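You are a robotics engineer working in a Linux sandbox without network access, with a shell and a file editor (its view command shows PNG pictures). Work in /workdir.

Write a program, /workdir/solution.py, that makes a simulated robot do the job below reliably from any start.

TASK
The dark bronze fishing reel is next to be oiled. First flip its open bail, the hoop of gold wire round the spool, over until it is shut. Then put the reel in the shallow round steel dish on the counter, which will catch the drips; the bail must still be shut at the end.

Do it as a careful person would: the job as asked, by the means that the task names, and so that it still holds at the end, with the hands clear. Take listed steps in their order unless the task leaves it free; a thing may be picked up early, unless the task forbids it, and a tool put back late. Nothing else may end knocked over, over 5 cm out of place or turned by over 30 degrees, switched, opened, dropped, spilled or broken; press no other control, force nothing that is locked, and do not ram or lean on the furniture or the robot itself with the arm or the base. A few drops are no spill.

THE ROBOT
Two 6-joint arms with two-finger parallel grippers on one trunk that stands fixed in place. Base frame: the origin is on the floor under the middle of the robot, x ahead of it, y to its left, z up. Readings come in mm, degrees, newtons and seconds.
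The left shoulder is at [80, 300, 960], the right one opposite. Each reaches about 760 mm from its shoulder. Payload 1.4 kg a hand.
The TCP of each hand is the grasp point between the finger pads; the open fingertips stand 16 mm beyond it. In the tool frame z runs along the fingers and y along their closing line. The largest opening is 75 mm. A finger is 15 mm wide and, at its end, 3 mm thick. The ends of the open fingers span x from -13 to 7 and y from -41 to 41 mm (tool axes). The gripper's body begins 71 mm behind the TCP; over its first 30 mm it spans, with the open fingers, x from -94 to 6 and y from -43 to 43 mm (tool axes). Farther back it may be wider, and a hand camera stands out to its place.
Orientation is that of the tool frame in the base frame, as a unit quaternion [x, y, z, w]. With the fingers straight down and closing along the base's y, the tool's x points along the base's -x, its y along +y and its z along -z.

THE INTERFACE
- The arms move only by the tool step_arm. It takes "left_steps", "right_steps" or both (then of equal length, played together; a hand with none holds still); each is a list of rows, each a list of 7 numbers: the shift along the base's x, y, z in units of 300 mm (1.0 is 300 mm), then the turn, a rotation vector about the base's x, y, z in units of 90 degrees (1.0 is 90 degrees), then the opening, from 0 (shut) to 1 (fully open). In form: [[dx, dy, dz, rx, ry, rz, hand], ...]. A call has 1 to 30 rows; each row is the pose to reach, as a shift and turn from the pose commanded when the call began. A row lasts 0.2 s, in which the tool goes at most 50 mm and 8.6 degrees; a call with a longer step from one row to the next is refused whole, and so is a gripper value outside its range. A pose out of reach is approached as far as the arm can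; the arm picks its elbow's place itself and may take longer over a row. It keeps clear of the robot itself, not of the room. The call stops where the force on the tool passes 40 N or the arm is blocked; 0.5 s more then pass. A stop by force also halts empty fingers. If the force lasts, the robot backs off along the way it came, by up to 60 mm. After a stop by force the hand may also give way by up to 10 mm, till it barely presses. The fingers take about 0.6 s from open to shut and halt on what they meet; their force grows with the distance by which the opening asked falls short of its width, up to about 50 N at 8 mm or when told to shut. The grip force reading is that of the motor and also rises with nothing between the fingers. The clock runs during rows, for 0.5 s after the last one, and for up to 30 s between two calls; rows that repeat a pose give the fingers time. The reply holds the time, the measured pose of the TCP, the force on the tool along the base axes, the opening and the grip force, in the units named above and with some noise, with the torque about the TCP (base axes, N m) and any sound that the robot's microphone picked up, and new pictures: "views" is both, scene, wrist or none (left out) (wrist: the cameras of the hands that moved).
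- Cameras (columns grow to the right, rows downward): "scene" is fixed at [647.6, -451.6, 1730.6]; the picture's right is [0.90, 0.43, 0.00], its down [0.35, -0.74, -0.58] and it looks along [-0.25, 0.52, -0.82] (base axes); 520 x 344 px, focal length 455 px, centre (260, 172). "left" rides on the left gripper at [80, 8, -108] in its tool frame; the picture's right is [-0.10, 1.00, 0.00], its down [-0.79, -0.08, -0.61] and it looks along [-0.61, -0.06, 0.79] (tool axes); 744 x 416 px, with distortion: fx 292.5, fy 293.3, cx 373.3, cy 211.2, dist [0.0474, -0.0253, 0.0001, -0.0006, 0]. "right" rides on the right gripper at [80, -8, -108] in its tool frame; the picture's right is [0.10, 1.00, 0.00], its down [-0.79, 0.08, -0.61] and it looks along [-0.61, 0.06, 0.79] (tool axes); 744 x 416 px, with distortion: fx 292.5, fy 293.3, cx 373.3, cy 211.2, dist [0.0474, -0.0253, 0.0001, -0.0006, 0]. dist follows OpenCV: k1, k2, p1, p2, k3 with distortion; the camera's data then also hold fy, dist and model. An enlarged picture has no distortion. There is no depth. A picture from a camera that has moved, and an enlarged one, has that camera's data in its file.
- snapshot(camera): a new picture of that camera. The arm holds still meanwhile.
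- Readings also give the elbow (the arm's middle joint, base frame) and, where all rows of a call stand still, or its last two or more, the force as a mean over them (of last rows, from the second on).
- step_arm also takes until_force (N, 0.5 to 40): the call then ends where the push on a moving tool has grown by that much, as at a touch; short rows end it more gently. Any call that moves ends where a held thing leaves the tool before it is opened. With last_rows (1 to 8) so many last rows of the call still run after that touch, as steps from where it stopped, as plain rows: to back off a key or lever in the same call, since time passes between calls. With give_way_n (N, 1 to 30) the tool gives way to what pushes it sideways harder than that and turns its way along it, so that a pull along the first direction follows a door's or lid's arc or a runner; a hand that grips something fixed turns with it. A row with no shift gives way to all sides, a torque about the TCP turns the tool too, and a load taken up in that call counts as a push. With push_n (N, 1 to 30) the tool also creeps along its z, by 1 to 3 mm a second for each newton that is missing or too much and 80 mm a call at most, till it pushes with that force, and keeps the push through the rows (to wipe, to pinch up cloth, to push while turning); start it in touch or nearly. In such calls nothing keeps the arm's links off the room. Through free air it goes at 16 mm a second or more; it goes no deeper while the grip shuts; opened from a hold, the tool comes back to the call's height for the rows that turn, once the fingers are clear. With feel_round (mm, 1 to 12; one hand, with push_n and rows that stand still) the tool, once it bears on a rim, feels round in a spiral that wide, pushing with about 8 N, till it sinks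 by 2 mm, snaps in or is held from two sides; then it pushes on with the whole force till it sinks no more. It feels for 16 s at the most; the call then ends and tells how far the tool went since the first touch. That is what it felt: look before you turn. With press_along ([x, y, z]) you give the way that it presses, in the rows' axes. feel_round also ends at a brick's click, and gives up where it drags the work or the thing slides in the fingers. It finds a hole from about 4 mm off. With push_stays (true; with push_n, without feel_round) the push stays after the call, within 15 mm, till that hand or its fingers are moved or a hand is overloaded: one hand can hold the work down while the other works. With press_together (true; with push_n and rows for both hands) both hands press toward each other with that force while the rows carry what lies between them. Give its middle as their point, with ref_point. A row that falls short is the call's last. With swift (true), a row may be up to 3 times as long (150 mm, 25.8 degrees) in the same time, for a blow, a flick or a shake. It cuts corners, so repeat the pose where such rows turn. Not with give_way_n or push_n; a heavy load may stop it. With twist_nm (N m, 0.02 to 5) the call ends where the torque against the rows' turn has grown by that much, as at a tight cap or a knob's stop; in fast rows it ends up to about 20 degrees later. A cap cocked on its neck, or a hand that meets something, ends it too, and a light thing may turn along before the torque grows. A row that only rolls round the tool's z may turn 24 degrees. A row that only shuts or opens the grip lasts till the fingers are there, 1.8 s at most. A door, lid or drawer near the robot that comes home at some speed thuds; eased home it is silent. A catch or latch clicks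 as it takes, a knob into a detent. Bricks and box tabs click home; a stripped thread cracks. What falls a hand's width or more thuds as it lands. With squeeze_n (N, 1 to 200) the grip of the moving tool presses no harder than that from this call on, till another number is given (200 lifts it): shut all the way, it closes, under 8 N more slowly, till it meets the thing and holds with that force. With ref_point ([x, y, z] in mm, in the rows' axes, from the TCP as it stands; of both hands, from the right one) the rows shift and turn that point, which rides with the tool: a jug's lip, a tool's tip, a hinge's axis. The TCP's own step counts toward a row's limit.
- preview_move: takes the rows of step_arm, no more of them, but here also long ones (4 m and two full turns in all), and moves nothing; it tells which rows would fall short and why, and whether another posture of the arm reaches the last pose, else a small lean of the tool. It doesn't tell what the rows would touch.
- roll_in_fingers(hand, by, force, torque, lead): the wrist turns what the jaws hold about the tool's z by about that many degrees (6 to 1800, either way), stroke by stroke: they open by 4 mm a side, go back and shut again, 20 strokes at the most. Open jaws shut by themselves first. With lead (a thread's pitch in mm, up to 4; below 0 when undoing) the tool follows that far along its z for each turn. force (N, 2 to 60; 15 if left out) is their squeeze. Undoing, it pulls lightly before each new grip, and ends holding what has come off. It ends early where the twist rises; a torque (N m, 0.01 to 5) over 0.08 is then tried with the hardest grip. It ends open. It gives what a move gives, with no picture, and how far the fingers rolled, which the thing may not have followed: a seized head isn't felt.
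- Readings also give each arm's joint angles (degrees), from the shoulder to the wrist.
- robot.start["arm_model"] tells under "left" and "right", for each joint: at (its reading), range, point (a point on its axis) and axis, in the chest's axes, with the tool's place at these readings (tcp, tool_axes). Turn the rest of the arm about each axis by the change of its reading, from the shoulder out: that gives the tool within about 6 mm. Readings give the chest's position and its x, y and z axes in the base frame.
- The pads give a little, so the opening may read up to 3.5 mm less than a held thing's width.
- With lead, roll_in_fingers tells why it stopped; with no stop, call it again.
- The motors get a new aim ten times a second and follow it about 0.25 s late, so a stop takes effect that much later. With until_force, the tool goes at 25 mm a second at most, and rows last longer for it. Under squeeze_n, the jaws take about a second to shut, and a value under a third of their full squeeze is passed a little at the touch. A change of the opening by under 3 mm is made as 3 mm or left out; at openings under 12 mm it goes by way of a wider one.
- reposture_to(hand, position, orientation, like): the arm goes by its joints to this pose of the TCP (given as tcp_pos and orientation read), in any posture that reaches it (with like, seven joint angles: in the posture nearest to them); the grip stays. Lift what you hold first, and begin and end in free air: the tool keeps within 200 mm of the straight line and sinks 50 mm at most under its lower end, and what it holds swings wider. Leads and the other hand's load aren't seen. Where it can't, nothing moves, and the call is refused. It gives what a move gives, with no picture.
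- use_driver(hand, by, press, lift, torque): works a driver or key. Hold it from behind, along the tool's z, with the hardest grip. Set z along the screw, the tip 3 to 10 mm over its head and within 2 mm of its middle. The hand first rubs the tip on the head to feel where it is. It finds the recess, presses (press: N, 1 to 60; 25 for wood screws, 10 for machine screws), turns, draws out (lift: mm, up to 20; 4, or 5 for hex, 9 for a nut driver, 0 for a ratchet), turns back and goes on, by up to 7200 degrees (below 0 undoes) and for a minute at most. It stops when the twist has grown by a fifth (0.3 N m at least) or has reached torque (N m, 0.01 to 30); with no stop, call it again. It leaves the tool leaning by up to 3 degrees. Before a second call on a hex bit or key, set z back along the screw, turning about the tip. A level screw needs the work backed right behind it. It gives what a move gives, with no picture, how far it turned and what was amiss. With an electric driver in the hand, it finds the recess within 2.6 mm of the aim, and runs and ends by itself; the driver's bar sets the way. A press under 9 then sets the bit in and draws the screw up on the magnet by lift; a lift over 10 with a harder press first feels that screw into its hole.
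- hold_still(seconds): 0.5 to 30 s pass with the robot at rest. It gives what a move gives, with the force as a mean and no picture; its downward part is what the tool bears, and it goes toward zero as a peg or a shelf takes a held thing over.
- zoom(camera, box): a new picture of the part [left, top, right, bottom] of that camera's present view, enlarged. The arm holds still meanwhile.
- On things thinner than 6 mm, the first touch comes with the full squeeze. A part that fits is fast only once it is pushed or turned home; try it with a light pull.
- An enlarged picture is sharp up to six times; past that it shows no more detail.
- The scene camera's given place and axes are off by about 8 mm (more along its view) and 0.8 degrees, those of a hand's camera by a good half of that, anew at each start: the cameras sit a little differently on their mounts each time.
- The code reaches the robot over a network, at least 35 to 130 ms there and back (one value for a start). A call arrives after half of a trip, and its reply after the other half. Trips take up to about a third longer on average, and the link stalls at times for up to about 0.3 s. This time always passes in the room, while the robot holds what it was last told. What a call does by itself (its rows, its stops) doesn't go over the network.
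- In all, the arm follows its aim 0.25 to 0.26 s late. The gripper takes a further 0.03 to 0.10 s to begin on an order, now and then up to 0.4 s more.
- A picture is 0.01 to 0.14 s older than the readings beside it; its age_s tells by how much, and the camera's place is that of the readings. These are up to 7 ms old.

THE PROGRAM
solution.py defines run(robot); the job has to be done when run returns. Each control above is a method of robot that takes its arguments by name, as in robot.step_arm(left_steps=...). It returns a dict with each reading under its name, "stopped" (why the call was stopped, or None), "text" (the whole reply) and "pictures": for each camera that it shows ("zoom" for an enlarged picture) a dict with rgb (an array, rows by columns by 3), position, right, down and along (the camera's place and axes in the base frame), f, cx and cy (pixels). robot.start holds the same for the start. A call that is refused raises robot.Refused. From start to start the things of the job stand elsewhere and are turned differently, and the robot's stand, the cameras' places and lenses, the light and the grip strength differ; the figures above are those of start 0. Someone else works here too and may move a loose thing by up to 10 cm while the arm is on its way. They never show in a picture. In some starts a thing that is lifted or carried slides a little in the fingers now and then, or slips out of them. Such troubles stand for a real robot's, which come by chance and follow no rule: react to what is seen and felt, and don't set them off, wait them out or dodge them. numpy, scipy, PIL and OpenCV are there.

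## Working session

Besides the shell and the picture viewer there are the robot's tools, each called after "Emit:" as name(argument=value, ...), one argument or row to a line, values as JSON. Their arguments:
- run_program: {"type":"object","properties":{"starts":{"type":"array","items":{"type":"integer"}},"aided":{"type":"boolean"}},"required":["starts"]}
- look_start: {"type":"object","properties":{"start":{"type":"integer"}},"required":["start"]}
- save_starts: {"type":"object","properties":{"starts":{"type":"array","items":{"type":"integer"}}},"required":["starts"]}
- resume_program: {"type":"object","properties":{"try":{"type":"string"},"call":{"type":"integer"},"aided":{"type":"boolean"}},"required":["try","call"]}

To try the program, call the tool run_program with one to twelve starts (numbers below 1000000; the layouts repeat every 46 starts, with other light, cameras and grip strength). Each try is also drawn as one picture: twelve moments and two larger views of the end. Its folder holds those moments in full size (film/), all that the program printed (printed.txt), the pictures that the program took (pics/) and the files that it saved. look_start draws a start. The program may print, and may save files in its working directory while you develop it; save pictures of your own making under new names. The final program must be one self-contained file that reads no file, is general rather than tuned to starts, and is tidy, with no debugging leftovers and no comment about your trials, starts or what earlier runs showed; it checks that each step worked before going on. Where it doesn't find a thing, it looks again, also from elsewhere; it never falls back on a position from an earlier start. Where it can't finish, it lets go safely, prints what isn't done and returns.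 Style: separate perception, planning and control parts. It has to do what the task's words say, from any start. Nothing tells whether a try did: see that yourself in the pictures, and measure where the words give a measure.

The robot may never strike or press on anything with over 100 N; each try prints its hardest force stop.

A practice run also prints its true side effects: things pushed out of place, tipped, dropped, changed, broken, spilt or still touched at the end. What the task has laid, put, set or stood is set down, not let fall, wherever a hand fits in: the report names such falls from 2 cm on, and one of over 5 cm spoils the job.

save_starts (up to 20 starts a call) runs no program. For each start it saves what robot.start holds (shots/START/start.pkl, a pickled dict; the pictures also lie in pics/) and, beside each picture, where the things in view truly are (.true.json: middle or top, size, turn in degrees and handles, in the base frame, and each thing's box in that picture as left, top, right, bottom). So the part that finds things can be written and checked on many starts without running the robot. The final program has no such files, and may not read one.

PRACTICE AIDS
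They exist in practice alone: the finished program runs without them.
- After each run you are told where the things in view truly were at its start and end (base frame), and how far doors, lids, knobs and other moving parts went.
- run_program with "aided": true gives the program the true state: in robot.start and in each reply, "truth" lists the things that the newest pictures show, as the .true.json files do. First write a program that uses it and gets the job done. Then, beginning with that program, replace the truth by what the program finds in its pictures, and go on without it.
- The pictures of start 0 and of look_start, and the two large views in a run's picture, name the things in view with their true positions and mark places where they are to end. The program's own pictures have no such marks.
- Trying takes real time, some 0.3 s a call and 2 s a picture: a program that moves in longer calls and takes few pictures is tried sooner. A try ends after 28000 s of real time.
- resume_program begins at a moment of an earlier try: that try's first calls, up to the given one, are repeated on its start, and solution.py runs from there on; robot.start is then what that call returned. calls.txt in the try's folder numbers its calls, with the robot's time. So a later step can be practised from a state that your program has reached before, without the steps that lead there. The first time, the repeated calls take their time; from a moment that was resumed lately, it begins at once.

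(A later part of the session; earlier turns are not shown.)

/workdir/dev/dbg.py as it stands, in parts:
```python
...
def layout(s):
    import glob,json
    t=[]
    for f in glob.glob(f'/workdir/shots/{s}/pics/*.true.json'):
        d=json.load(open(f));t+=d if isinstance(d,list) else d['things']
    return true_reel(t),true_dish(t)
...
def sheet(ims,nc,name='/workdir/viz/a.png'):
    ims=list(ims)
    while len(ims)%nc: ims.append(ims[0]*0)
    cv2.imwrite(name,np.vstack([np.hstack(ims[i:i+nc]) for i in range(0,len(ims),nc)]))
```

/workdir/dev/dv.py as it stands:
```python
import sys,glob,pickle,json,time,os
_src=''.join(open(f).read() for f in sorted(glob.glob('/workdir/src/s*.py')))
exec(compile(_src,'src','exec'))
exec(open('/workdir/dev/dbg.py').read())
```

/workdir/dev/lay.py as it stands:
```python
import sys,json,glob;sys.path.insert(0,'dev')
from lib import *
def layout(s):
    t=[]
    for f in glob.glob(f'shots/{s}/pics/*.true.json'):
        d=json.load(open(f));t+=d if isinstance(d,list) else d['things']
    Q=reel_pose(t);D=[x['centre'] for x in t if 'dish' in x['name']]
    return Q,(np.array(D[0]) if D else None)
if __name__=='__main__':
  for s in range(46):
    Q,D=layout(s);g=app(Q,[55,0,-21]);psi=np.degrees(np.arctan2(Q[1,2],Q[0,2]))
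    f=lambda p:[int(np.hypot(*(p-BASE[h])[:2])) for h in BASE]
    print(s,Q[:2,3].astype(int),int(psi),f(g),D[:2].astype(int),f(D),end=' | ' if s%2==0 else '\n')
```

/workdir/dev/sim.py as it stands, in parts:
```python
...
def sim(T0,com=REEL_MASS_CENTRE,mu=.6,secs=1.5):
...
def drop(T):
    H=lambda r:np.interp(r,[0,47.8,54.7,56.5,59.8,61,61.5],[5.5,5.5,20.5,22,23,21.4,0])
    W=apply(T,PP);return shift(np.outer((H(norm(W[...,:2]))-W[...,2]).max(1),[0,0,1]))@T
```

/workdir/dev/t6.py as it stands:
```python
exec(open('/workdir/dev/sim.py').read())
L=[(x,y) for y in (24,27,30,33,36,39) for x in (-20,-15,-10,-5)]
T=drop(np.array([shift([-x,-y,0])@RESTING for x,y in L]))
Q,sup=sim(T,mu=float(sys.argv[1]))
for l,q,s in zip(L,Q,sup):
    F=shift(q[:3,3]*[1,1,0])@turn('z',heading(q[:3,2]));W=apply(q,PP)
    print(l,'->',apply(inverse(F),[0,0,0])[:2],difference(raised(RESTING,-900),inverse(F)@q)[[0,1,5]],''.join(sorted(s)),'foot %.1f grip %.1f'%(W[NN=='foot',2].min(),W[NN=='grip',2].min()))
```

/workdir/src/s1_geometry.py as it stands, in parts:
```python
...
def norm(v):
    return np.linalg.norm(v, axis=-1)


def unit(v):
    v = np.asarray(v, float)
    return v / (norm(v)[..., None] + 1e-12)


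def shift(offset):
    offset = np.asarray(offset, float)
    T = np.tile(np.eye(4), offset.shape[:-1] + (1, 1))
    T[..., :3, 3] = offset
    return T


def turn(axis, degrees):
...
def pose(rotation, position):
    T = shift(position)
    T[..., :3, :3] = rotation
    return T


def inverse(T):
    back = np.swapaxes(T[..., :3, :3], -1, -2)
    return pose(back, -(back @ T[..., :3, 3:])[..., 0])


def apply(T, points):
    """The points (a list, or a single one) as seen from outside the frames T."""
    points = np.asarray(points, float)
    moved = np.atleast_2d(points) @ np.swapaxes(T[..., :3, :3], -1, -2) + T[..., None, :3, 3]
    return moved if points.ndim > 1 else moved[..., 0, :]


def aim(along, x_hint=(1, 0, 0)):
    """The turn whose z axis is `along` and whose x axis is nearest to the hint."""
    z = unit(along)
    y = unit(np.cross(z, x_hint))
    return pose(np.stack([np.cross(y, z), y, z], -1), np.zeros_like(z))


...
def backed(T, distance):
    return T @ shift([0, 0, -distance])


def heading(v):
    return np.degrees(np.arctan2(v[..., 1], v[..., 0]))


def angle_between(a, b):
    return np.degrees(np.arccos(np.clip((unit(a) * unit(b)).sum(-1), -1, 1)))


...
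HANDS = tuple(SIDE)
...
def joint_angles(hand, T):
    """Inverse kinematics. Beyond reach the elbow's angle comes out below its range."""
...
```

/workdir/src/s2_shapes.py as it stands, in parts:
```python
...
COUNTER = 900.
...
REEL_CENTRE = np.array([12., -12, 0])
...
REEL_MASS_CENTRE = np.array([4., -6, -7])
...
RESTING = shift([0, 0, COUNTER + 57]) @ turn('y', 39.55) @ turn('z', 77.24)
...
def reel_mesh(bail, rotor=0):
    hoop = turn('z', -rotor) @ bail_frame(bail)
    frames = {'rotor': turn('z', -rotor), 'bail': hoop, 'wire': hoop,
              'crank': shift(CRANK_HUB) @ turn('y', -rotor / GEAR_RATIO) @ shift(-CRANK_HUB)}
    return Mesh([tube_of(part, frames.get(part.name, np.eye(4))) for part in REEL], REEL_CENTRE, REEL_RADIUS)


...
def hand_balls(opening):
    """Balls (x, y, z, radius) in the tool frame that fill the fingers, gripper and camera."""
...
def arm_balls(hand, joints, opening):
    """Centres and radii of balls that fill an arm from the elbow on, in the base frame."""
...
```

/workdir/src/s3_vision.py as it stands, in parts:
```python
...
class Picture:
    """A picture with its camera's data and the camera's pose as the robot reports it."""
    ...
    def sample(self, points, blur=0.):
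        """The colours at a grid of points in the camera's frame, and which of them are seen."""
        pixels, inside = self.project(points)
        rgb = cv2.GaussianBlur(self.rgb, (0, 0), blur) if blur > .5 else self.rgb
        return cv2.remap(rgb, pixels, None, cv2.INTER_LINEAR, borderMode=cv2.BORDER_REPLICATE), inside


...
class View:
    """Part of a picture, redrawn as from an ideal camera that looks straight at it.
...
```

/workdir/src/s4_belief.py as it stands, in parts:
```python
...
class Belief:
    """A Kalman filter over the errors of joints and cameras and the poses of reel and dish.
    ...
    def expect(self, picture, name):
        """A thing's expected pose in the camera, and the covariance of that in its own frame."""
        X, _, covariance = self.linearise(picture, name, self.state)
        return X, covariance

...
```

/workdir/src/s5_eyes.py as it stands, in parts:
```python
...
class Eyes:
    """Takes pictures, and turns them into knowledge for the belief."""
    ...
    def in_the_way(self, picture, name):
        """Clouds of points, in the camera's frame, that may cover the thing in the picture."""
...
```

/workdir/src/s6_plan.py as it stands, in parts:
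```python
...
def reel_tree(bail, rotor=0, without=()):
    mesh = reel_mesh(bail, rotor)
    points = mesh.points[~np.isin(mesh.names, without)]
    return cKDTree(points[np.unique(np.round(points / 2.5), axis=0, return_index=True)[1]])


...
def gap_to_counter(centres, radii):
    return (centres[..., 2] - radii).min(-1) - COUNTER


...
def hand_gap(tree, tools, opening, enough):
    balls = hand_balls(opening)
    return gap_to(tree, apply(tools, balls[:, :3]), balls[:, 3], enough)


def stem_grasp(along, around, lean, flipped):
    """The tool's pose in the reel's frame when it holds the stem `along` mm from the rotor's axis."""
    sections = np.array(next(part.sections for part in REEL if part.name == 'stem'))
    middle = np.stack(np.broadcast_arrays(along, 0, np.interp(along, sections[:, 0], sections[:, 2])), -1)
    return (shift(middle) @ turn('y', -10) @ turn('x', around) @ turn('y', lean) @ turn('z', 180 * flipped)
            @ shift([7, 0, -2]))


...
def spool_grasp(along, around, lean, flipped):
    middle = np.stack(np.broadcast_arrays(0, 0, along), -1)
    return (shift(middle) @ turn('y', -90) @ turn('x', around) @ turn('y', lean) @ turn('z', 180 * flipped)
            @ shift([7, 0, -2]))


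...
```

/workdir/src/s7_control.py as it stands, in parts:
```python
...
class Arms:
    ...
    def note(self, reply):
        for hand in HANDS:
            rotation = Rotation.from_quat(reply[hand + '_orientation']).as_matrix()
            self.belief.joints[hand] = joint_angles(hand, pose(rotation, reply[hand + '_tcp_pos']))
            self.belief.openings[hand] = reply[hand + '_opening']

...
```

Emit:
run_program(
  starts=[28],
  aided=true,
)

```text
start 28: the program ran to its end; ended at 284 s after 238 calls; force stops 0; side effects: none; picture: runs/017_start28/film.png
truly, at the start (base frame, mm): bronze reel bail middle [418.0, 10.0, 987.0], turned to 118.0 degrees (shut 0.0, open 118.0); bronze reel middle [489.0, -6.0, 949.0], turned 32.0 degrees; parts dish middle [506.0, -229.0, 911.0], turned -18.0 degrees; bronze reel anti-reverse switch middle [456.0, 51.0, 944.0], turned to -22.0 degrees (shut -22.0, open 22.0); bronze reel rotor middle [459.0, 19.0, 960.0], turned to -1.7 degrees (shut 0.0, open 360.0); bronze reel spool middle [448.0, 7.0, 980.0], turned 32.0 degrees; bronze reel drag knob middle [435.0, -7.0, 1002.0], turned 32.0 degrees; bronze reel crank middle [438.0, 8.0, 917.0], turned to -0.3 degrees (shut 0.0, open 360.0); bronze reel grip middle [392.0, -21.0, 917.0], turned to 1.9 degrees (shut 0.0, open 360.0)
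truly, at the end (base frame, mm): bronze reel bail middle [404.0, -197.0, 1004.0], turned to -0.0 degrees (shut 0.0, open 118.0); bronze reel middle [443.0, -230.0, 951.0], turned 25.0 degrees; parts dish middle [432.0, -210.0, 911.0], turned -23.0 degrees; bronze reel drag knob middle [389.0, -231.0, 1003.0], turned 25.0 degrees; bronze reel spool middle [403.0, -217.0, 982.0], turned 25.0 degrees; bronze reel rotor middle [414.0, -204.0, 963.0], turned to 3.7 degrees (shut 0.0, open 360.0); bronze reel anti-reverse switch middle [414.0, -171.0, 950.0], turned to -22.0 degrees (shut -22.0, open 22.0); bronze reel grip middle [345.0, -236.0, 917.0], turned to 6.1 degrees (shut 0.0, open 360.0); bronze reel crank middle [394.0, -210.0, 920.0], turned to 0.7 degrees (shut 0.0, open 360.0); crumpled tissue middle [715.0, -72.0, 912.0], its own corners [[736.0, -1.0, 911.0], [781.0, -21.0, 914.0], [689.0, -138.0, 900.0], [669.0, -144.0, 910.0]], 20% lying open; pen middle [760.0, -260.0, 904.0], turned -145.0 degrees
truly, parts that move: bronze reel bail turns from 0 (shut) to 118 (open) degrees: 118 at the start, -0 to 118 on the way, -0 at the end; bronze reel anti-reverse switch turns from -22 (shut) to 22 (open) degrees: -22 at the start, -22 to -22 on the way, -22 at the end; bronze reel rotor turns from 0 (shut) to 360 (open) degrees: -1.7 at the start, -1.7 to 5.8 on the way, 3.7 at the end; bronze reel crank turns from 0 (shut) to 360 (open) degrees: -0.3 at the start, -0.3 to 1.1 on the way, 0.7 at the end; bronze reel grip turns from 0 (shut) to 360 (open) degrees: 1.9 at the start, 1.9 to 6.1 on the way, 6.1 at the end; medium silver reel rotor turns from 0 (shut) to 360 (open) degrees: -0 at the start, -0 to -0 on the way, -0 at the end; large silver reel bail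 turns from 0 (shut) to 118 (open) degrees: -0 at the start, -0 to -0 on the way, -0 at the end; medium silver reel anti-reverse switch turns from -22 (shut) to 22 (open) degrees: -22 at the start, -22 to -22 on the way, -22 at the end
flip left 0.55 {'ba': -0.0, 'ro': 5.8, 'an': -22.0, 'cr': 1.1, 'gr': 4.4, 'me': -0.0, 'la': -0.0} [ 0.  -0.3  0.9  1.   0.   0. ]
(-7, 21, -3.7, -0.5, 5.5) True err [-0.1  0.9 -0.2 -3.  -6.3  0.3] down [-1.2 -0.3  2.4] [-1.7 -0.7 -1. ] 
   got [-6.5 17.2] [-2.2  2.5  4. ] [6.0, 0.8, 3.0] 5 dish [0. 0.]
(-7, 24.5, -3.4, -1.7, 6.1) True err [ 0.1  0.7 -0.7 -1.2 -3.7  1.6] down [-0.5  0.5  1.4] [-1.  -0.3 -1.3] 
   got [-4.3 18.8] [-2.6  2.6  4. ] [6.1, 0.2, 3.0] 4 dish [ 0.7 -0.8]
(-7, 27, -2.8, -2.7, 6.7) True err [ 0.1  0.8 -0.4 -1.  -1.6  1.1] down [-0.4 -0.1  0.6] [-0.5  0.  -0.8] 
   got [-5.  19.5] [-2.5  2.8  4. ] [6.2, 0.5, 2.7] 3 dish [-0.2 -2.8]
(-10, 27, -4, -5, 8) True err [ 0.2  0.8 -0.5 -0.7 -0.5  0.8] down [0.1 0.5 2.2] [-0.9 -0.8 -1.1] 
   got [-4.8 16.8] [-2.6  3.2  4. ] [6.4, 0.4, 2.3] 2 dish [-1.4  0.1]
(-5, 26, -3, 1, 6) True err [ 0.2  0.9 -0.5 -1.4 -0.6  1.6] down [ 0.7 -0.3  0.8] [ 0.6 -0.6 -2.7] 
   got [-4.8 21.4] [-2.4  1.2  4. ] [5.2, 0.1, 4.8] 2 dish [-0.9 -3.5]
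(-8, 29.5, -1, -3, 7.5) True err [ 0.1  0.5 -0.4 -1.3  0.8  2.1] down [-0.6 -0.4  2.2] [-1.9 -2.3 -2.4] 
   got [-4.6 17.3] [-2.8  3.4  4. ] [6.5, 0.1, 2.0] 2 dish [ 4.6 -5.2]
(-12, 25, -5, -5, 8) True err [ 0.2  0.6 -0.3 -0.  -1.1  0.9] down [-0.4  0.   1.6] [-0.6 -0.3 -1.1] 
   got [-5.3 17.1] [-2.5  3.3  4. ] [6.5, 0.6, 2.0] 2 dish [ 0.7 -0.7]
(-8, 32, 2, -3, 8) True err [ 0.3  0.3 -0.3 -0.7  0.6  1.7] down [0.7 0.3 3.2] [-1.2 -1.3 -3.1] 
   got [-4.9 17.2] [-2.5  3.2  4. ] [6.4, 0.5, 2.2] 4 dish [ 2.6 -4.4]
```

```bash
cd /workdir; python3 dev/t6.py .15 | awk 'NR%2==1' > viz/o1 & cat > dev/t7.py <<'E'
exec(open('/workdir/dev/sim.py').read())
up=unit([.81,.34,.45]);A=inverse(aim(up,(0,0,1)))   # ground x = spool heading
L=[(x,y) for y in (-15,-5,5,15) for x in (-25,-15,-5,5)]
T=drop(np.array([shift([-x,-y,0])@A for x,y in L]))
Q,sup=sim(T,mu=.2,secs=2.5)
np.set_printoptions(precision=2)
for l,t,q,s in zip(L,T,Q,sup):
    F=shift(q[:3,3]*[1,1,0])@turn('z',heading(q[:3,2]));W=apply(q,PP)
    print(l,'->',apply(inverse(F),[0,0,0])[:2].round(),q[2,:3],'z %.0f->%.0f'%(t[2,3],q[2,3]),''.join(sorted(s)),'grip %.1f'%(W[NN=='grip',2].min()),'mid',apply(q,[39.3,3.5,0]).round(),'com',apply(q,REEL_MASS_CENTRE).round())
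E
python3 dev/t7.py; wait; cat viz/o1
```

```text
(-25, -15) -> [-22. -15.] [0.83 0.26 0.49] z 49->47 BC^R^ grip 17.4 mid [ 4. 23. 80.] com [16. 20. 45.]
(-15, -15) -> [-13. -14.] [0.82 0.27 0.5 ] z 49->47 BC^L^ grip 16.8 mid [-5. 23. 80.] com [ 7. 20. 45.]
(-5, -15) -> [ -9. -14.] [0.85 0.37 0.37] z 57->49 B^C^L^ grip 6.6 mid [-5. 27. 83.] com [ 2. 21. 47.]
(5, -15) -> [  1. -16.] [0.89 0.4  0.21] z 61->48 B^L'g grip -0.1 mid [-10.  29.  84.] com [-9. 23. 47.]
(-25, -5) -> [-23.  -5.] [0.81 0.31 0.49] z 48->46 BC^R^ grip 12.3 mid [ 4. 15. 79.] com [16. 11. 44.]
(-15, -5) -> [-14.  -5.] [0.8  0.34 0.5 ] z 49->47 BC^L^ grip 10.3 mid [-4. 17. 79.] com [ 7. 12. 44.]
(-5, -5) -> [-9. -4.] [0.81 0.33 0.48] z 54->46 BB'C^L^ grip 9.2 mid [-9. 15. 79.] com [ 2. 11. 44.]
(5, -5) -> [-1. -6.] [0.86 0.42 0.29] z 61->51 B^C^L^ grip 2.4 mid [-10.  20.  86.] com [-6. 13. 50.]
(-25, 5) -> [-24.   5.] [0.79 0.36 0.5 ] z 49->47 BC^R^ grip 8.2 mid [ 5.  9. 79.] com [17.  3. 44.]
(-15, 5) -> [-14.   5.] [0.78 0.38 0.49] z 49->47 BC^L^ grip 5.8 mid [-5.  9. 79.] com [ 7.  3. 44.]
(-5, 5) -> [-9.  4.] [0.8  0.37 0.48] z 55->46 BB'C^L^ grip 5.8 mid [-8. 10. 78.] com [ 3.  4. 43.]
(5, 5) -> [-1.  4.] [0.88 0.38 0.28] z 61->50 B^K^L^ grip 5.9 mid [-10.   8.  86.] com [-6.  3. 50.]
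(-25, 15) -> [-20.  13.] [0.77 0.39 0.5 ] z 51->47 BC^R^ grip 4.8 mid [ 2.  1. 78.] com [14. -6. 44.]
(-15, 15) -> [-15.  14.] [0.8  0.37 0.46] z 46->45 BC^L^R^ grip 4.3 mid [-2. -1. 78.] com [ 8. -7. 43.]
(-5, 15) -> [-10.  10.] [0.77 0.4  0.49] z 57->46 BC^L^ grip 3.4 mid [-7.  5. 78.] com [ 4. -3. 44.]
(5, 15) -> [ 1. 14.] [0.9  0.32 0.3 ] z 61->52 B^K^L^ grip 13.6 mid [-12.  -4.  89.] com [-8. -7. 52.]
(-20, 24) -> [-7.9 17. ] [-3.1  1.7  4.1] BCC^_ foot -0.0 grip 4.6
(-10, 24) -> [-4.9 20.3] [-3.1  1.7  4.1] BCC^_ foot -0.0 grip 4.6
(-20, 27) -> [-6.3 18.8] [-3.1  1.7  4.1] BCC^_ foot -0.0 grip 4.6
(-10, 27) -> [-4.2 21.1] [-3.1  1.7  4.1] BB'CC^_ foot -0.0 grip 4.7
(-20, 30) -> [-5.1 20.1] [-3.1  1.7  4.1] BCC^_ foot 0.0 grip 4.6
(-10, 30) -> [-4.2 21.1] [-3.1  1.7  4.1] BCC^ foot -0.0 grip 4.7
(-20, 33) -> [-4.2 21.1] [-3.1  1.7  4.1] BCC^_ foot -0.0 grip 4.7
(-10, 33) -> [-4.2 21.1] [-3.1  1.7  4.1] BB'CC^_ foot -0.0 grip 4.7
(-20, 36) -> [-4.2 21.1] [-3.1  1.6  4.1] BB'CC^_ foot -0.0 grip 4.7
(-10, 36) -> [-4.2 21.1] [-3.1  1.6  4.1] BB'CC^_ foot -0.0 grip 4.7
(-20, 39) -> [-7.5 26.1] [ 3.8 -0.9  5.1] BC^ foot 11.5 grip 6.5
(-10, 39) -> [-4.2 21.1] [-3.1  1.6  4.1] BCC^_ foot -0.0 grip 4.7
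```

```bash
cd /workdir; ls runs/017_start28/film | tail -4; python3 - <<'E'
import cv2,numpy as np
a=cv2.imread('runs/017_start28/film.png')[600:,:];b=cv2.imread('runs/015_start28/film.png')[600:,:]
cv2.imwrite('viz/a.png',cv2.resize(np.vstack([a[20:260,700:1240],b[20:260,700:1240]]),None,fx=2,fy=2,interpolation=cv2.INTER_CUBIC))
E
```

```text
08_207s.png
09_232s.png
10_258s.png
11_284s.png
```

View /workdir/viz/a.png

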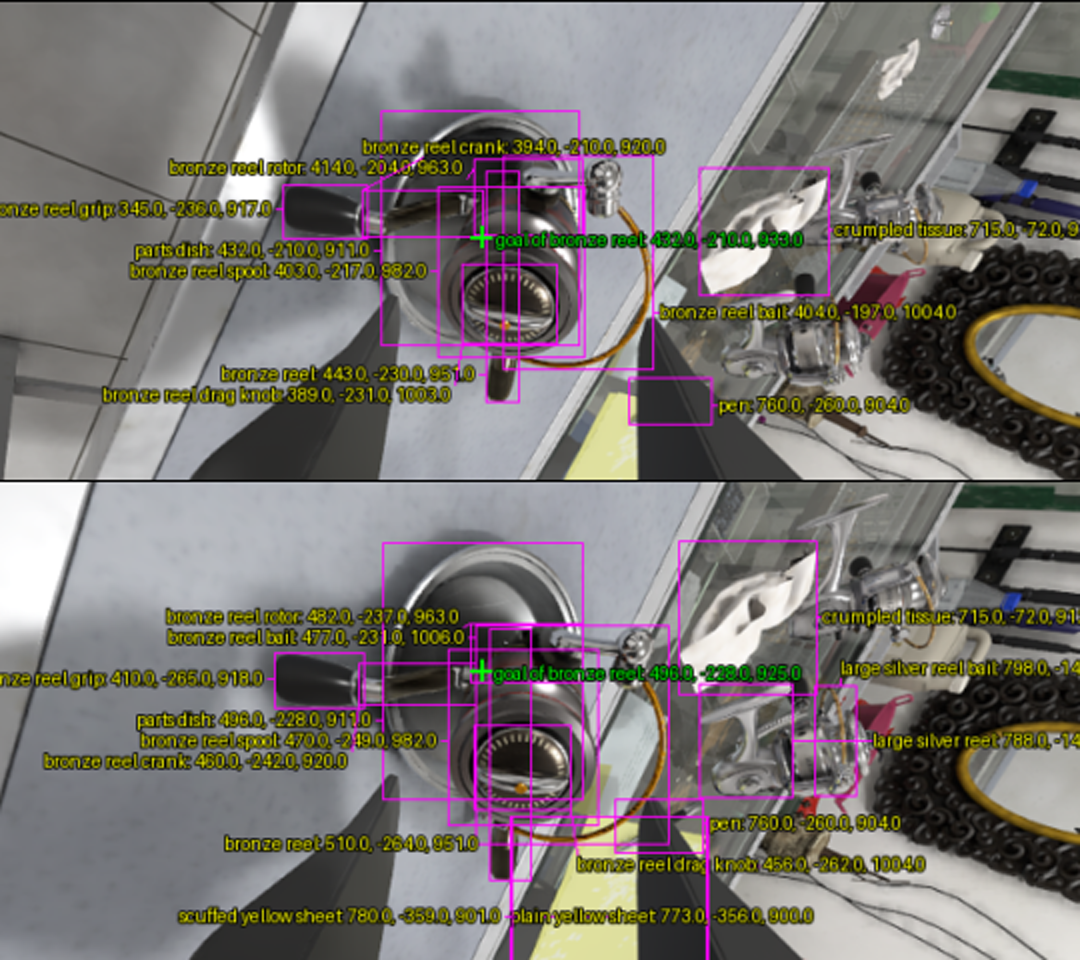

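```bash
cd /workdir; cat dev/x1.py | head -12; cat dev/top.py; cat > dev/t2.py <<'E'
exec(open('/workdir/dev/dv.py').read())
def info(G,op,bail):
    T=RESTING@G;B=hand_balls(op);d=-T[:3,2]
    g=min(hand_gap(reel_tree(bail),backed(G,k),op,15) for k in (0,10,20,35))
    c=apply(inverse(T),apply(RESTING,REEL_MASS_CENTRE));tq=np.cross(c,T[:3,:3].T@[0,0,-1])
    return 'az %4d el %3d gap %4.1f counter %3d tq(x,y,z) %s'%(heading(d),np.degrees(np.arcsin(d[2])),g,gap_to_counter(apply(T,B[:,:3]),B[:,3]),tq.round())
for ar in (60,75,90,105,120,150,180):
  for lean in (-40,-20,0,20):
    for fl in (0,1):
      G=stem_grasp(54,ar,lean,fl);s=info(G,36,118)
      if float(s.split()[5])>2 and int(s.split()[7])>3: print('stem',ar,lean,fl,s)
E
python3 dev/t2.py
```

```text
def run(robot):
  try:
    x=X(robot);b,a,e=x.b,x.a,x.e
    if not x.flip(): return
    S,P=stem_grasp,spool_grasp;n=0
    for fn,args in [(P,(48,0,-90,0)),(P,(48,180,-90,1)),(P,(48,180,-46,1)),(P,(48,150,-46,1)),(P,(48,135,-24,1)),(P,(48,165,-24,1)),(P,(48,15,-46,1)),(P,(48,30,-90,0)),(P,(48,330,-90,0)),(P,(48,0,-68,0)),(P,(48,180,-68,0)),(P,(48,180,-68,1)),(P,(12,150,0,0)),(P,(12,140,-20,0))]:
        Q=b.place('reel');w=x.w();G=fn(*args);op=30 if fn is S else 75
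        c={h:strain(w,h,joint_angles(h,np.array([Q@G,backed(Q@G,60),raised(Q@G,40)]))).sum() for h in HANDS};h=min(c,key=c.get)
        if not np.isfinite(c[h]) or arm_gap(w,h,joint_angles(h,Q@G),op)<2: continue
        x.park_other(h)
        ok=x.view(h,'reel',joint_angles(h,backed(Q@G,60)))
        x.go(h,joint_angles(h,backed(b.place('reel')@G,60)),op);a.settle(h,backed(b.place('reel')@G,60));a.rest();e.look(h,'reel')
import sys;sys.path.insert(0,'dev')
from lay import *
ims=[]
for s in map(int,sys.argv[1:]):
    d=pickle.load(open(f'shots/{s}/start.pkl','rb'));p=d['pictures']['scene']
    xs=np.arange(1000,250,-2.5);ys=np.arange(550,-550,-2.5);Y,X=np.meshgrid(ys,xs)
    uv=proj(p,np.stack([X,Y,X*0+900],-1)).astype(np.float32)
    im=cv2.remap(p['rgb'][:,:,::-1],uv[...,0],uv[...,1],cv2.INTER_LINEAR);cv2.putText(im,str(s),(3,20),0,.7,(0,0,255),2);ims.append(im)
cv2.imwrite('viz/a.png',np.vstack([np.hstack(ims[i:i+3]) for i in range(0,len(ims),3)]))
stem 75 -40 0 az  121 el  17 gap  3.0 counter   5 tq(x,y,z) [44. 21. 27.]
stem 75 -20 0 az  142 el  21 gap  3.6 counter   6 tq(x,y,z) [34. 21. 40.]
stem 75 0 1 az  163 el  23 gap  2.6 counter   7 tq(x,y,z) [-21. -16.  36.]
stem 75 20 1 az -174 el  22 gap  2.4 counter   6 tq(x,y,z) [ -5. -16.  40.]
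stem 90 -40 0 az  116 el  28 gap  3.7 counter   5 tq(x,y,z) [40. 33. 21.]
stem 90 0 1 az  163 el  38 gap  2.5 counter   7 tq(x,y,z) [-21. -25.  31.]
stem 105 -40 0 az  109 el  37 gap  2.4 counter   6 tq(x,y,z) [34. 43. 13.]
stem 180 -40 1 az   37 el  36 gap  9.7 counter   8 tq(x,y,z) [  5. -33. -30.]
stem 180 -20 1 az   14 el  47 gap 10.7 counter   8 tq(x,y,z) [ -7. -32. -29.]
```

```bash
cd /workdir; cat > dev/t2.py <<'E'
exec(open('/workdir/dev/dv.py').read())
def info(G,op,bail):
    T=RESTING@G;B=hand_balls(op);d=-T[:3,2]
    g=min(hand_gap(reel_tree(bail),backed(G,k),op,15) for k in (0,10,20,35))
    c=apply(inverse(T),apply(RESTING,REEL_MASS_CENTRE));tq=np.cross(c,T[:3,:3].T@[0,0,-1])
    return heading(d),np.degrees(np.arcsin(d[2])),g,gap_to_counter(apply(T,B[:,:3]),B[:,3]),tq
for along in (-3,14,48):
 for ar in range(0,360,15):
  for lean in (-40,-20,0,20,40):
    for fl in (0,1):
      G=spool_grasp(along,ar,lean,fl);az,el,g,c,tq=info(G,75,118)
      if g>2.5 and c>6: print('spool',along,ar,lean,fl,'az %4d el %3d gap %4.1f counter %3d'%(az,el,g,c),tq.round())
E
python3 dev/t2.py
```

```text
spool -3 135 -20 0 az -128 el  50 gap  5.6 counter  29 [-2.  1. -2.]
spool -3 135 0 0 az -140 el  32 gap  5.8 counter  11 [-2. -1. -3.]
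spool -3 135 0 1 az -140 el  32 gap  2.7 counter  23 [2. 9. 2.]
spool -3 150 -20 0 az -111 el  42 gap  9.2 counter  25 [-2.  0. -2.]
spool -3 165 -20 0 az  -98 el  32 gap  4.5 counter  12 [-2. -0. -2.]
spool 14 15 -20 1 az   78 el  16 gap  4.4 counter   9 [-2.  1.  4.]
spool 14 135 0 0 az -140 el  32 gap  3.5 counter  24 [-2.  8. -8.]
spool 14 150 -20 0 az -111 el  42 gap  2.7 counter  38 [ -5.   8. -10.]
spool 14 150 0 0 az -125 el  25 gap  9.7 counter   9 [ -3.   6. -11.]
spool 14 165 -40 0 az  -78 el  46 gap  4.3 counter  34 [-8.  6. -9.]
spool 14 165 -20 0 az  -98 el  32 gap  7.1 counter  25 [ -5.   5. -11.]
spool 14 165 0 1 az -112 el  17 gap  5.0 counter   6 [ 3.  2. -4.]
spool 14 180 -20 0 az  -86 el  23 gap  4.3 counter   6 [ -6.   1. -12.]
spool 48 180 -20 0 az  -86 el  23 gap  3.6 counter  33 [-13.   6. -32.]
spool 48 195 -20 0 az  -75 el  13 gap  6.3 counter  15 [-13.  -3. -32.]
```

```bash
cd /workdir; python3 dev/top.py 0 20 28 32 38 45 8 14 27
```

```text
(no output)
```

View /workdir/viz/a.png

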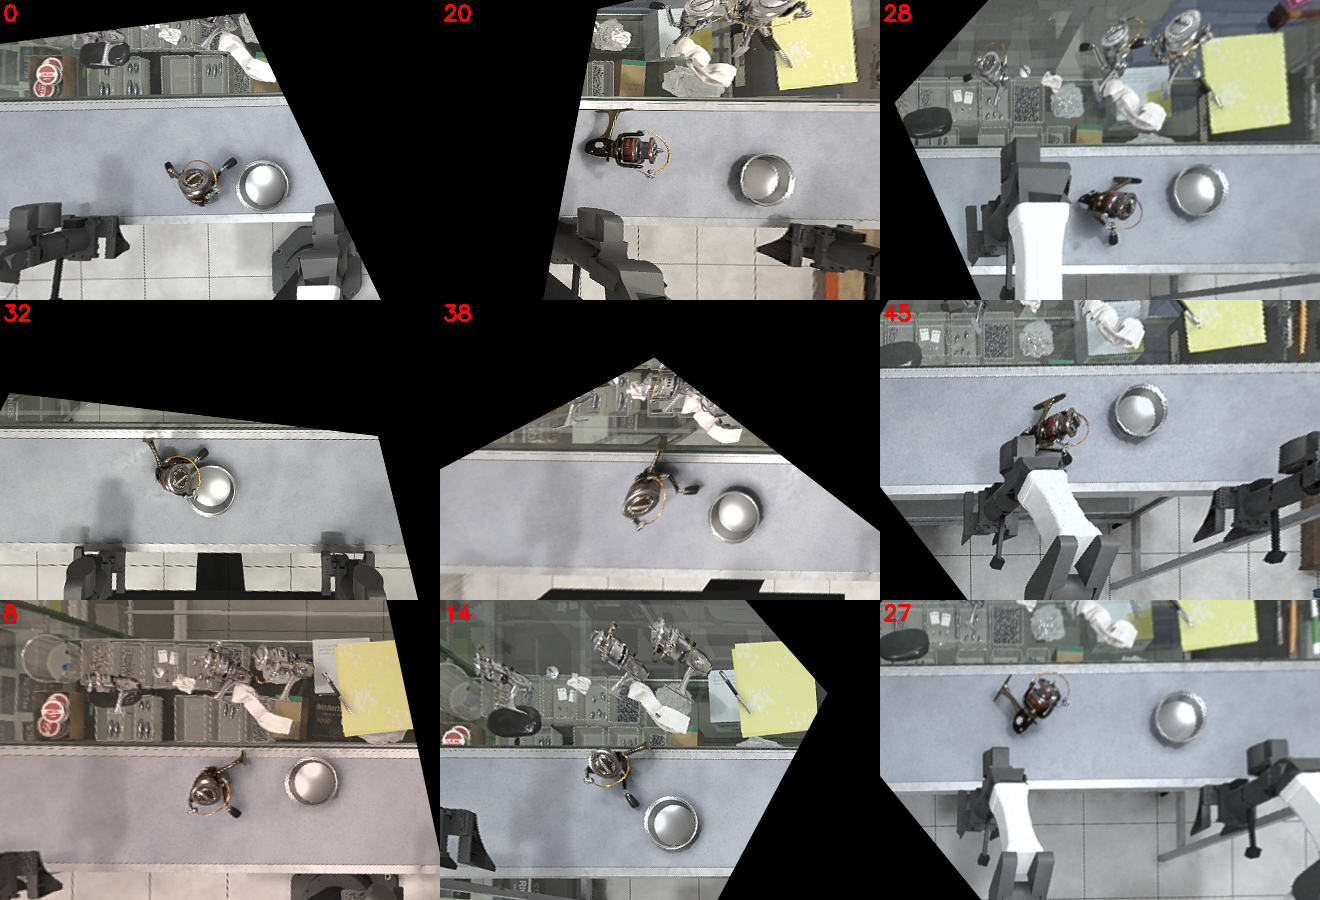

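```bash
cd /workdir; cat > dev/t8.py <<'E'
exec(open('/workdir/dev/dv.py').read())
rows=[]
def profile(pic):
    xs,ys=np.arange(230,950,2.),np.arange(-350,351,5.)
    grid=np.stack(np.broadcast_arrays(xs[:,None],ys,COUNTER),-1)
    rgb,inside=pic.sample(apply(inverse(pic.reported),grid))
    slope=np.gradient(np.log(rgb.mean(2)+10),axis=0);slope[~ndimage.binary_erosion(inside)]=np.nan
    slope[np.isnan(slope).mean(1)>.85]=0
    return xs,np.nanmedian(slope,1)
for s in range(46):
    d=pickle.load(open(f'shots/{s}/start.pkl','rb'));pic=Picture('scene',d['pictures']['scene']);Q,D=layout(s)
    xs,g=profile(pic);g=np.clip(ndimage.gaussian_filter1d(g,1.5),-.02,.02)
    best=[]
    for W in range(128,137):
        sc=-g[:-W]+g[W:]-6*np.convolve(abs(g),np.r_[np.zeros(7),np.ones(W-13),np.zeros(7)]/(W-13),'valid');best.append((sc.max(),W,sc.argmax()))
    sc,W,i=max(best)
    r=cv2.resize(np.clip(128+g*6000,0,255).astype(np.uint8)[None],(len(g)*3,16),interpolation=0);r=np.dstack([r]*3)
    for x,c in ((xs[i],(0,0,255)),(xs[i+W],(0,0,255)),(Q[0,3],(0,255,0)),(D[0],(255,0,0))): cv2.circle(r,(int((x-230)*1.5)+1,8),2,c,-1)
    rows.append(r);print('%d:%d/%d/%.0f r%d d%d'%(s,xs[i],2*W,sc*1e3,Q[0,3]-xs[i],D[0]-xs[i]),end=' | ')
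cv2.imwrite('viz/a.png',np.vstack(rows))
E
python3 dev/t8.py
```

```text
0:490/272/9 r61 d63 | 1:332/272/29 r289 d229 | 2:322/268/28 r114 d74 | 3:330/270/22 r134 d82 | 4:380/272/36 r97 d95 | 5:354/272/17 r223 d143 | 6:338/270/30 r164 d180 | 7:342/268/37 r235 d92 | 8:344/268/35 r190 d194 | 9:338/264/33 r265 d228 | 10:490/270/34 r81 d137 | 11:602/258/10 r-74 d-149 | 12:350/260/35 r260 d167 | 13:444/272/29 r214 d85 | 14:334/272/36 r228 d101 | 15:384/268/20 r172 d134 | 16:332/266/36 r284 d225 | 17:344/260/33 r205 d183 | 18:290/256/14 r231 d187 | 19:640/256/27 r-117 d-75 | 20:452/272/12 r198 d129 | 21:334/270/35 r303 d190 | 22:564/268/36 r96 d73 | 23:494/272/16 r276 d44 | 24:600/256/3 r-61 d-140 | 25:530/270/24 r111 d63 | 26:334/270/36 r285 d196 | 27:552/266/34 r132 d124 | 28:340/272/33 r120 d166 | 29:332/272/36 r251 d75 | 30:492/272/25 r61 d43 | 31:338/270/31 r267 d238 | 32:394/260/32 r193 d136 | 33:324/272/34 r205 d162 | 34:344/272/32 r194 d160 | 35:338/270/32 r301 d60 | 36:420/268/33 r137 d81 | 37:480/272/23 r171 d221 | 38:330/272/16 r242 d150 | 39:314/256/3 r230 d167 | 40:348/270/35 r72 d217 | 41:350/266/33 r134 d155 | 42:512/256/10 r63 d212 | 43:676/272/20 r-125 d-240 | 44:638/270/20 r5 d-84 | 45:542/272/17 r78 d154 | 
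```

View /workdir/viz/a.png

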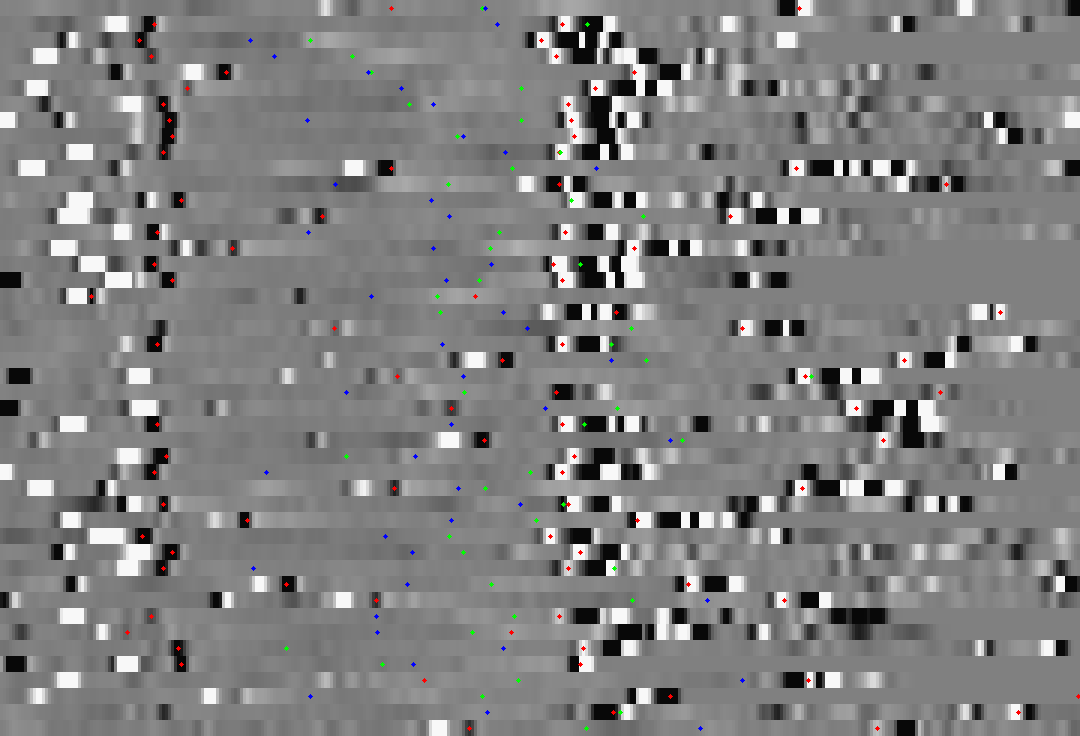

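```bash
cd /workdir; python3 dev/top.py 11 18 19 24 39 42 43 44 23
```

```text
(no output)
```

View /workdir/viz/a.png

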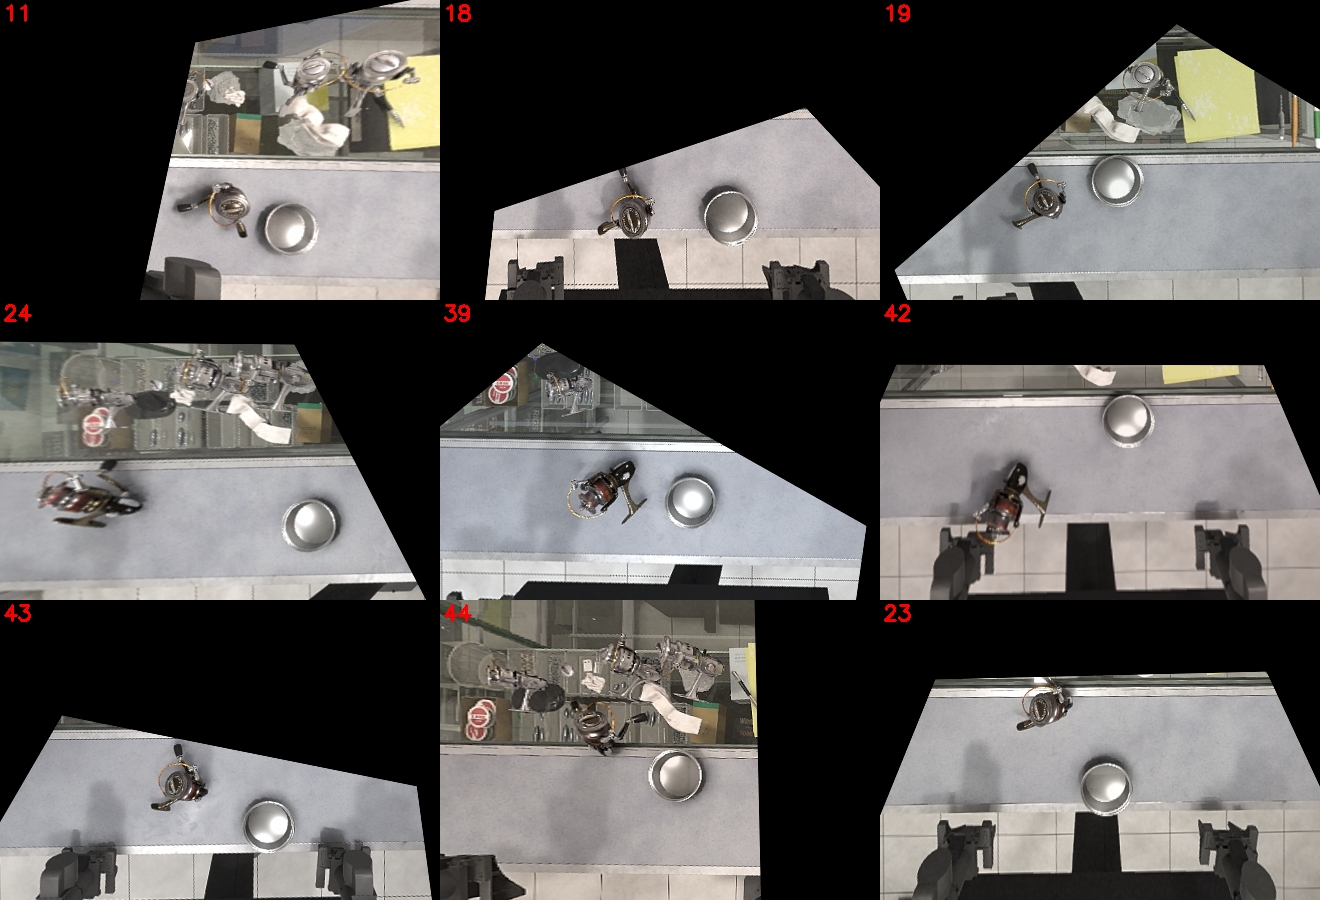

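```bash
cd /workdir; cat > dev/t8.py <<'E'
exec(open('/workdir/dev/dv.py').read())
rows=[]
def strip(pic,C,hidden,dish):
    xs,ys=dish[0]+np.arange(-280,281,4.),np.arange(-300,301,6.)
    grid=apply(inverse(C),np.stack(np.broadcast_arrays(xs[:,None],ys,COUNTER),-1))
    rgb,seen=pic.sample(grid,.8)
    for centre,radius in hidden:
        c=apply(inverse(C),centre);seen&=norm(np.cross(unit(grid),c))>radius
    tones=np.where(seen[...,None],np.log(rgb+10),np.nan)
    steps=np.ma.median(np.ma.masked_invalid(tones[4:]-tones[:-4]),1).filled(1)
    steps[(seen[4:]&seen[:-4]).sum(1)<12]=1
    return xs[2:-2],abs(steps).max(1)
for s in range(46):
    d=pickle.load(open(f'shots/{s}/start.pkl','rb'));pic=Picture('scene',d['pictures']['scene']);Q,D=layout(s)
    hid=[(D+[0,0,12],85),(apply(Q,REEL_CENTRE),112)]
    for h in HANDS:
        q=joint_angles(h,pose(Rotation.from_quat(d[h+'_orientation']).as_matrix(),d[h+'_tcp_pos']));c,r=arm_balls(h,q,75);hid+=[(a,b+20) for a,b in zip(c,r) if b>14]
    xs,g=strip(pic,pic.reported,hid,D);k=len(xs)//2;edge=g>float(sys.argv[1])
    f=xs[:k][edge[:k]].max(initial=xs[0]);b=xs[k:][edge[k:]].min(initial=xs[-1])
    G=np.interp(np.arange(230,950,2.),xs,g)
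    r=cv2.resize(np.clip(G*3000,0,255).astype(np.uint8)[None],(len(G)*3,16),interpolation=0);r=np.dstack([r]*3)
    for x,c in ((f,(0,0,255)),(b,(0,0,255)),(Q[0,3],(0,255,0)),(D[0],(255,0,0))): cv2.circle(r,(int((x-230)*1.5)+1,8),3,c,-1)
    cv2.putText(r,str(s),(1040,13),0,.45,(0,0,255))
    rows.append(r);print('%d:%d/%d'%(s,f,b-f),end=' | ')
cv2.imwrite('viz/a.png',np.vstack(rows))
E
python3 dev/t8.py .022
```

```text
0:501/64 | 1:341/252 | 2:392/4 | 3:400/188 | 4:391/248 | 5:361/252 | 6:350/168 | 7:354/244 | 8:354/248 | 9:522/68 | 10:607/140 | 11:449/4 | 12:357/244 | 13:453/252 | 14:343/252 | 15:514/68 | 16:337/252 | 17:347/248 | 18:441/48 | 19:329/252 | 20:577/4 | 21:344/248 | 22:633/4 | 23:510/244 | 24:316/256 | 25:541/244 | 26:346/248 | 27:564/248 | 28:502/4 | 29:343/248 | 30:519/100 | 31:572/4 | 32:422/224 | 33:338/196 | 34:352/252 | 35:350/244 | 36:433/72 | 37:581/156 | 38:420/164 | 39:369/252 | 40:361/244 | 41:357/248 | 42:476/256 | 43:428/216 | 44:350/248 | 45:692/4 | 
```

View /workdir/viz/a.png

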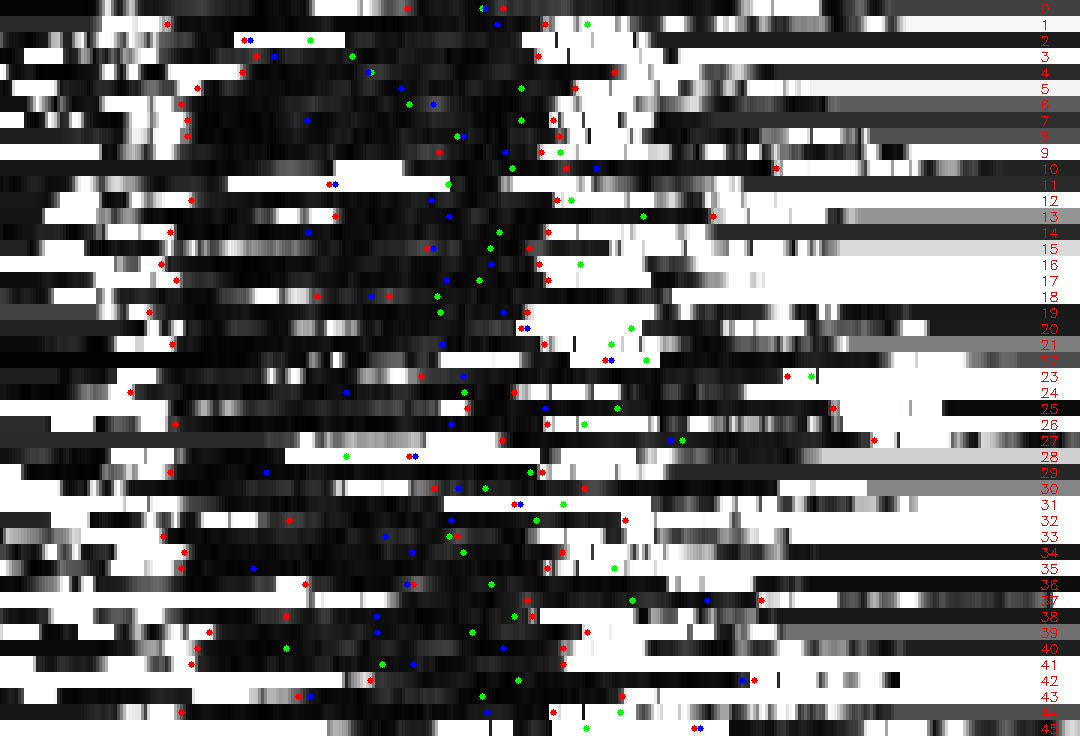

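```bash
cd /workdir; sed -i 's/np.arange(-300,301,6.)/np.arange(-450,451,6.)/; s/xs,g=strip(pic,pic.reported,hid,D)/xs,g=strip(pic,pic.reported,[],D)/' dev/t8.py; python3 dev/t8.py .022; echo; python3 dev/t8.py .03
```

```text
0:501/100 | 1:341/248 | 2:332/108 | 3:336/252 | 4:391/248 | 5:377/236 | 6:350/176 | 7:354/244 | 8:354/248 | 9:354/236 | 10:495/252 | 11:321/132 | 12:361/240 | 13:457/248 | 14:343/252 | 15:398/180 | 16:337/252 | 17:355/240 | 18:441/84 | 19:329/252 | 20:561/24 | 21:344/244 | 22:581/236 | 23:522/228 | 24:316/212 | 25:541/244 | 26:346/248 | 27:560/248 | 28:350/252 | 29:343/248 | 30:523/96 | 31:352/248 | 32:406/240 | 33:338/244 | 34:356/252 | 35:350/244 | 36:433/244 | 37:513/224 | 38:340/252 | 39:373/252 | 40:353/252 | 41:357/248 | 42:476/248 | 43:416/228 | 44:350/248 | 45:548/256 | 
0:469/136 | 1:341/252 | 2:328/248 | 3:336/252 | 4:387/256 | 5:357/256 | 6:350/252 | 7:350/248 | 8:354/252 | 9:346/244 | 10:495/252 | 11:317/136 | 12:357/244 | 13:449/256 | 14:343/252 | 15:390/248 | 16:337/252 | 17:347/248 | 18:433/264 | 19:329/256 | 20:465/248 | 21:344/248 | 22:573/248 | 23:510/240 | 24:316/264 | 25:541/244 | 26:338/256 | 27:556/252 | 28:342/260 | 29:339/252 | 30:519/232 | 31:352/248 | 32:406/240 | 33:338/252 | 34:356/252 | 35:350/244 | 36:433/244 | 37:513/224 | 38:340/252 | 39:373/252 | 40:353/252 | 41:357/248 | 42:476/256 | 43:412/232 | 44:346/256 | 45:548/256 | 
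```

```bash
cd /workdir; cat > dev/t9.py <<'E'
exec(open('/workdir/dev/dv.py').read())
np.set_printoptions(precision=2)
for bail,rotor in ((0,0),(118,0),(0,20),(0,-20)):
    t=time.time();m=reel_mesh(bail,rotor);t=time.time()-t
    P=m.corners-REEL_MASS_CENTRE;h=ConvexHull(P);n,d=h.equations[:,:3],-h.equations[:,3]
    ok=[((n[i]*d[i])@n.T-d).max()<1e-6 for i in range(len(n))]
    names=np.concatenate([[k]*len(c) for k,c in m.tubes]);out=[]
    for i in np.flatnonzero(ok)[np.argsort(d[ok])]:
        if all(angle_between(n[i],n[j])>12 for j in out):
            out.append(i);print(bail,rotor,'up',-n[i],'h %.0f'%d[i],names[h.simplices[i]],'from natural %.0f'%angle_between(-n[i],RESTING[2,:3]))
    print('mesh time',t)
E
python3 dev/t9.py; cat > dev/t10.py <<'E'
exec(open('/workdir/dev/dv.py').read())
ims=[]
for f in sorted(glob.glob('runs/*/log.pkl')):
    L=[l for l in pickle.load(open(f,'rb')) if l[2]=='reel']
    for cam,data,name,bd,tr in L[:2]+L[3:5]:
        b=Belief();b.__dict__.update(bd)
        class R: start={'pictures':{'scene':data}}
        e=Eyes(R,b);p=Picture(cam,data);X,_=b.expect(p,'reel');v=View(p,apply(X,REEL_CENTRE),112,1.,e.in_the_way(p,'reel'))
        g=v.tones[...,2]+.5*v.tones[...,1];r=cv2.morphologyEx(cv2.GaussianBlur(g,(0,0),.7),cv2.MORPH_TOPHAT,np.ones((7,7)))
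        ims.append(np.hstack([v.rgb[:,:,::-1].astype(np.uint8),np.dstack([np.clip(r*300,0,255).astype(np.uint8)]*3)]))
sheet(ims[:18],3)
E
python3 dev/t10.py
```

```text
0 0 up [0.89 0.29 0.36] h 34 ['rotor' 'spool' 'body'] from natural 71Traceback (most recent call last):
  File "/workdir/dev/t9.py", line 10, in <module>
    out.append(i);print(bail,rotor,'up',-n[i],'h %.0f'%d[i],names[h.simplices[i]],'from natural %.0f'%angle_between(-n[i],RESTING[2,:3]))
                                                            ~~~~~^^^^^^^^^^^^^^^^
IndexError: index 2025 is out of bounds for axis 0 with size 1520
```

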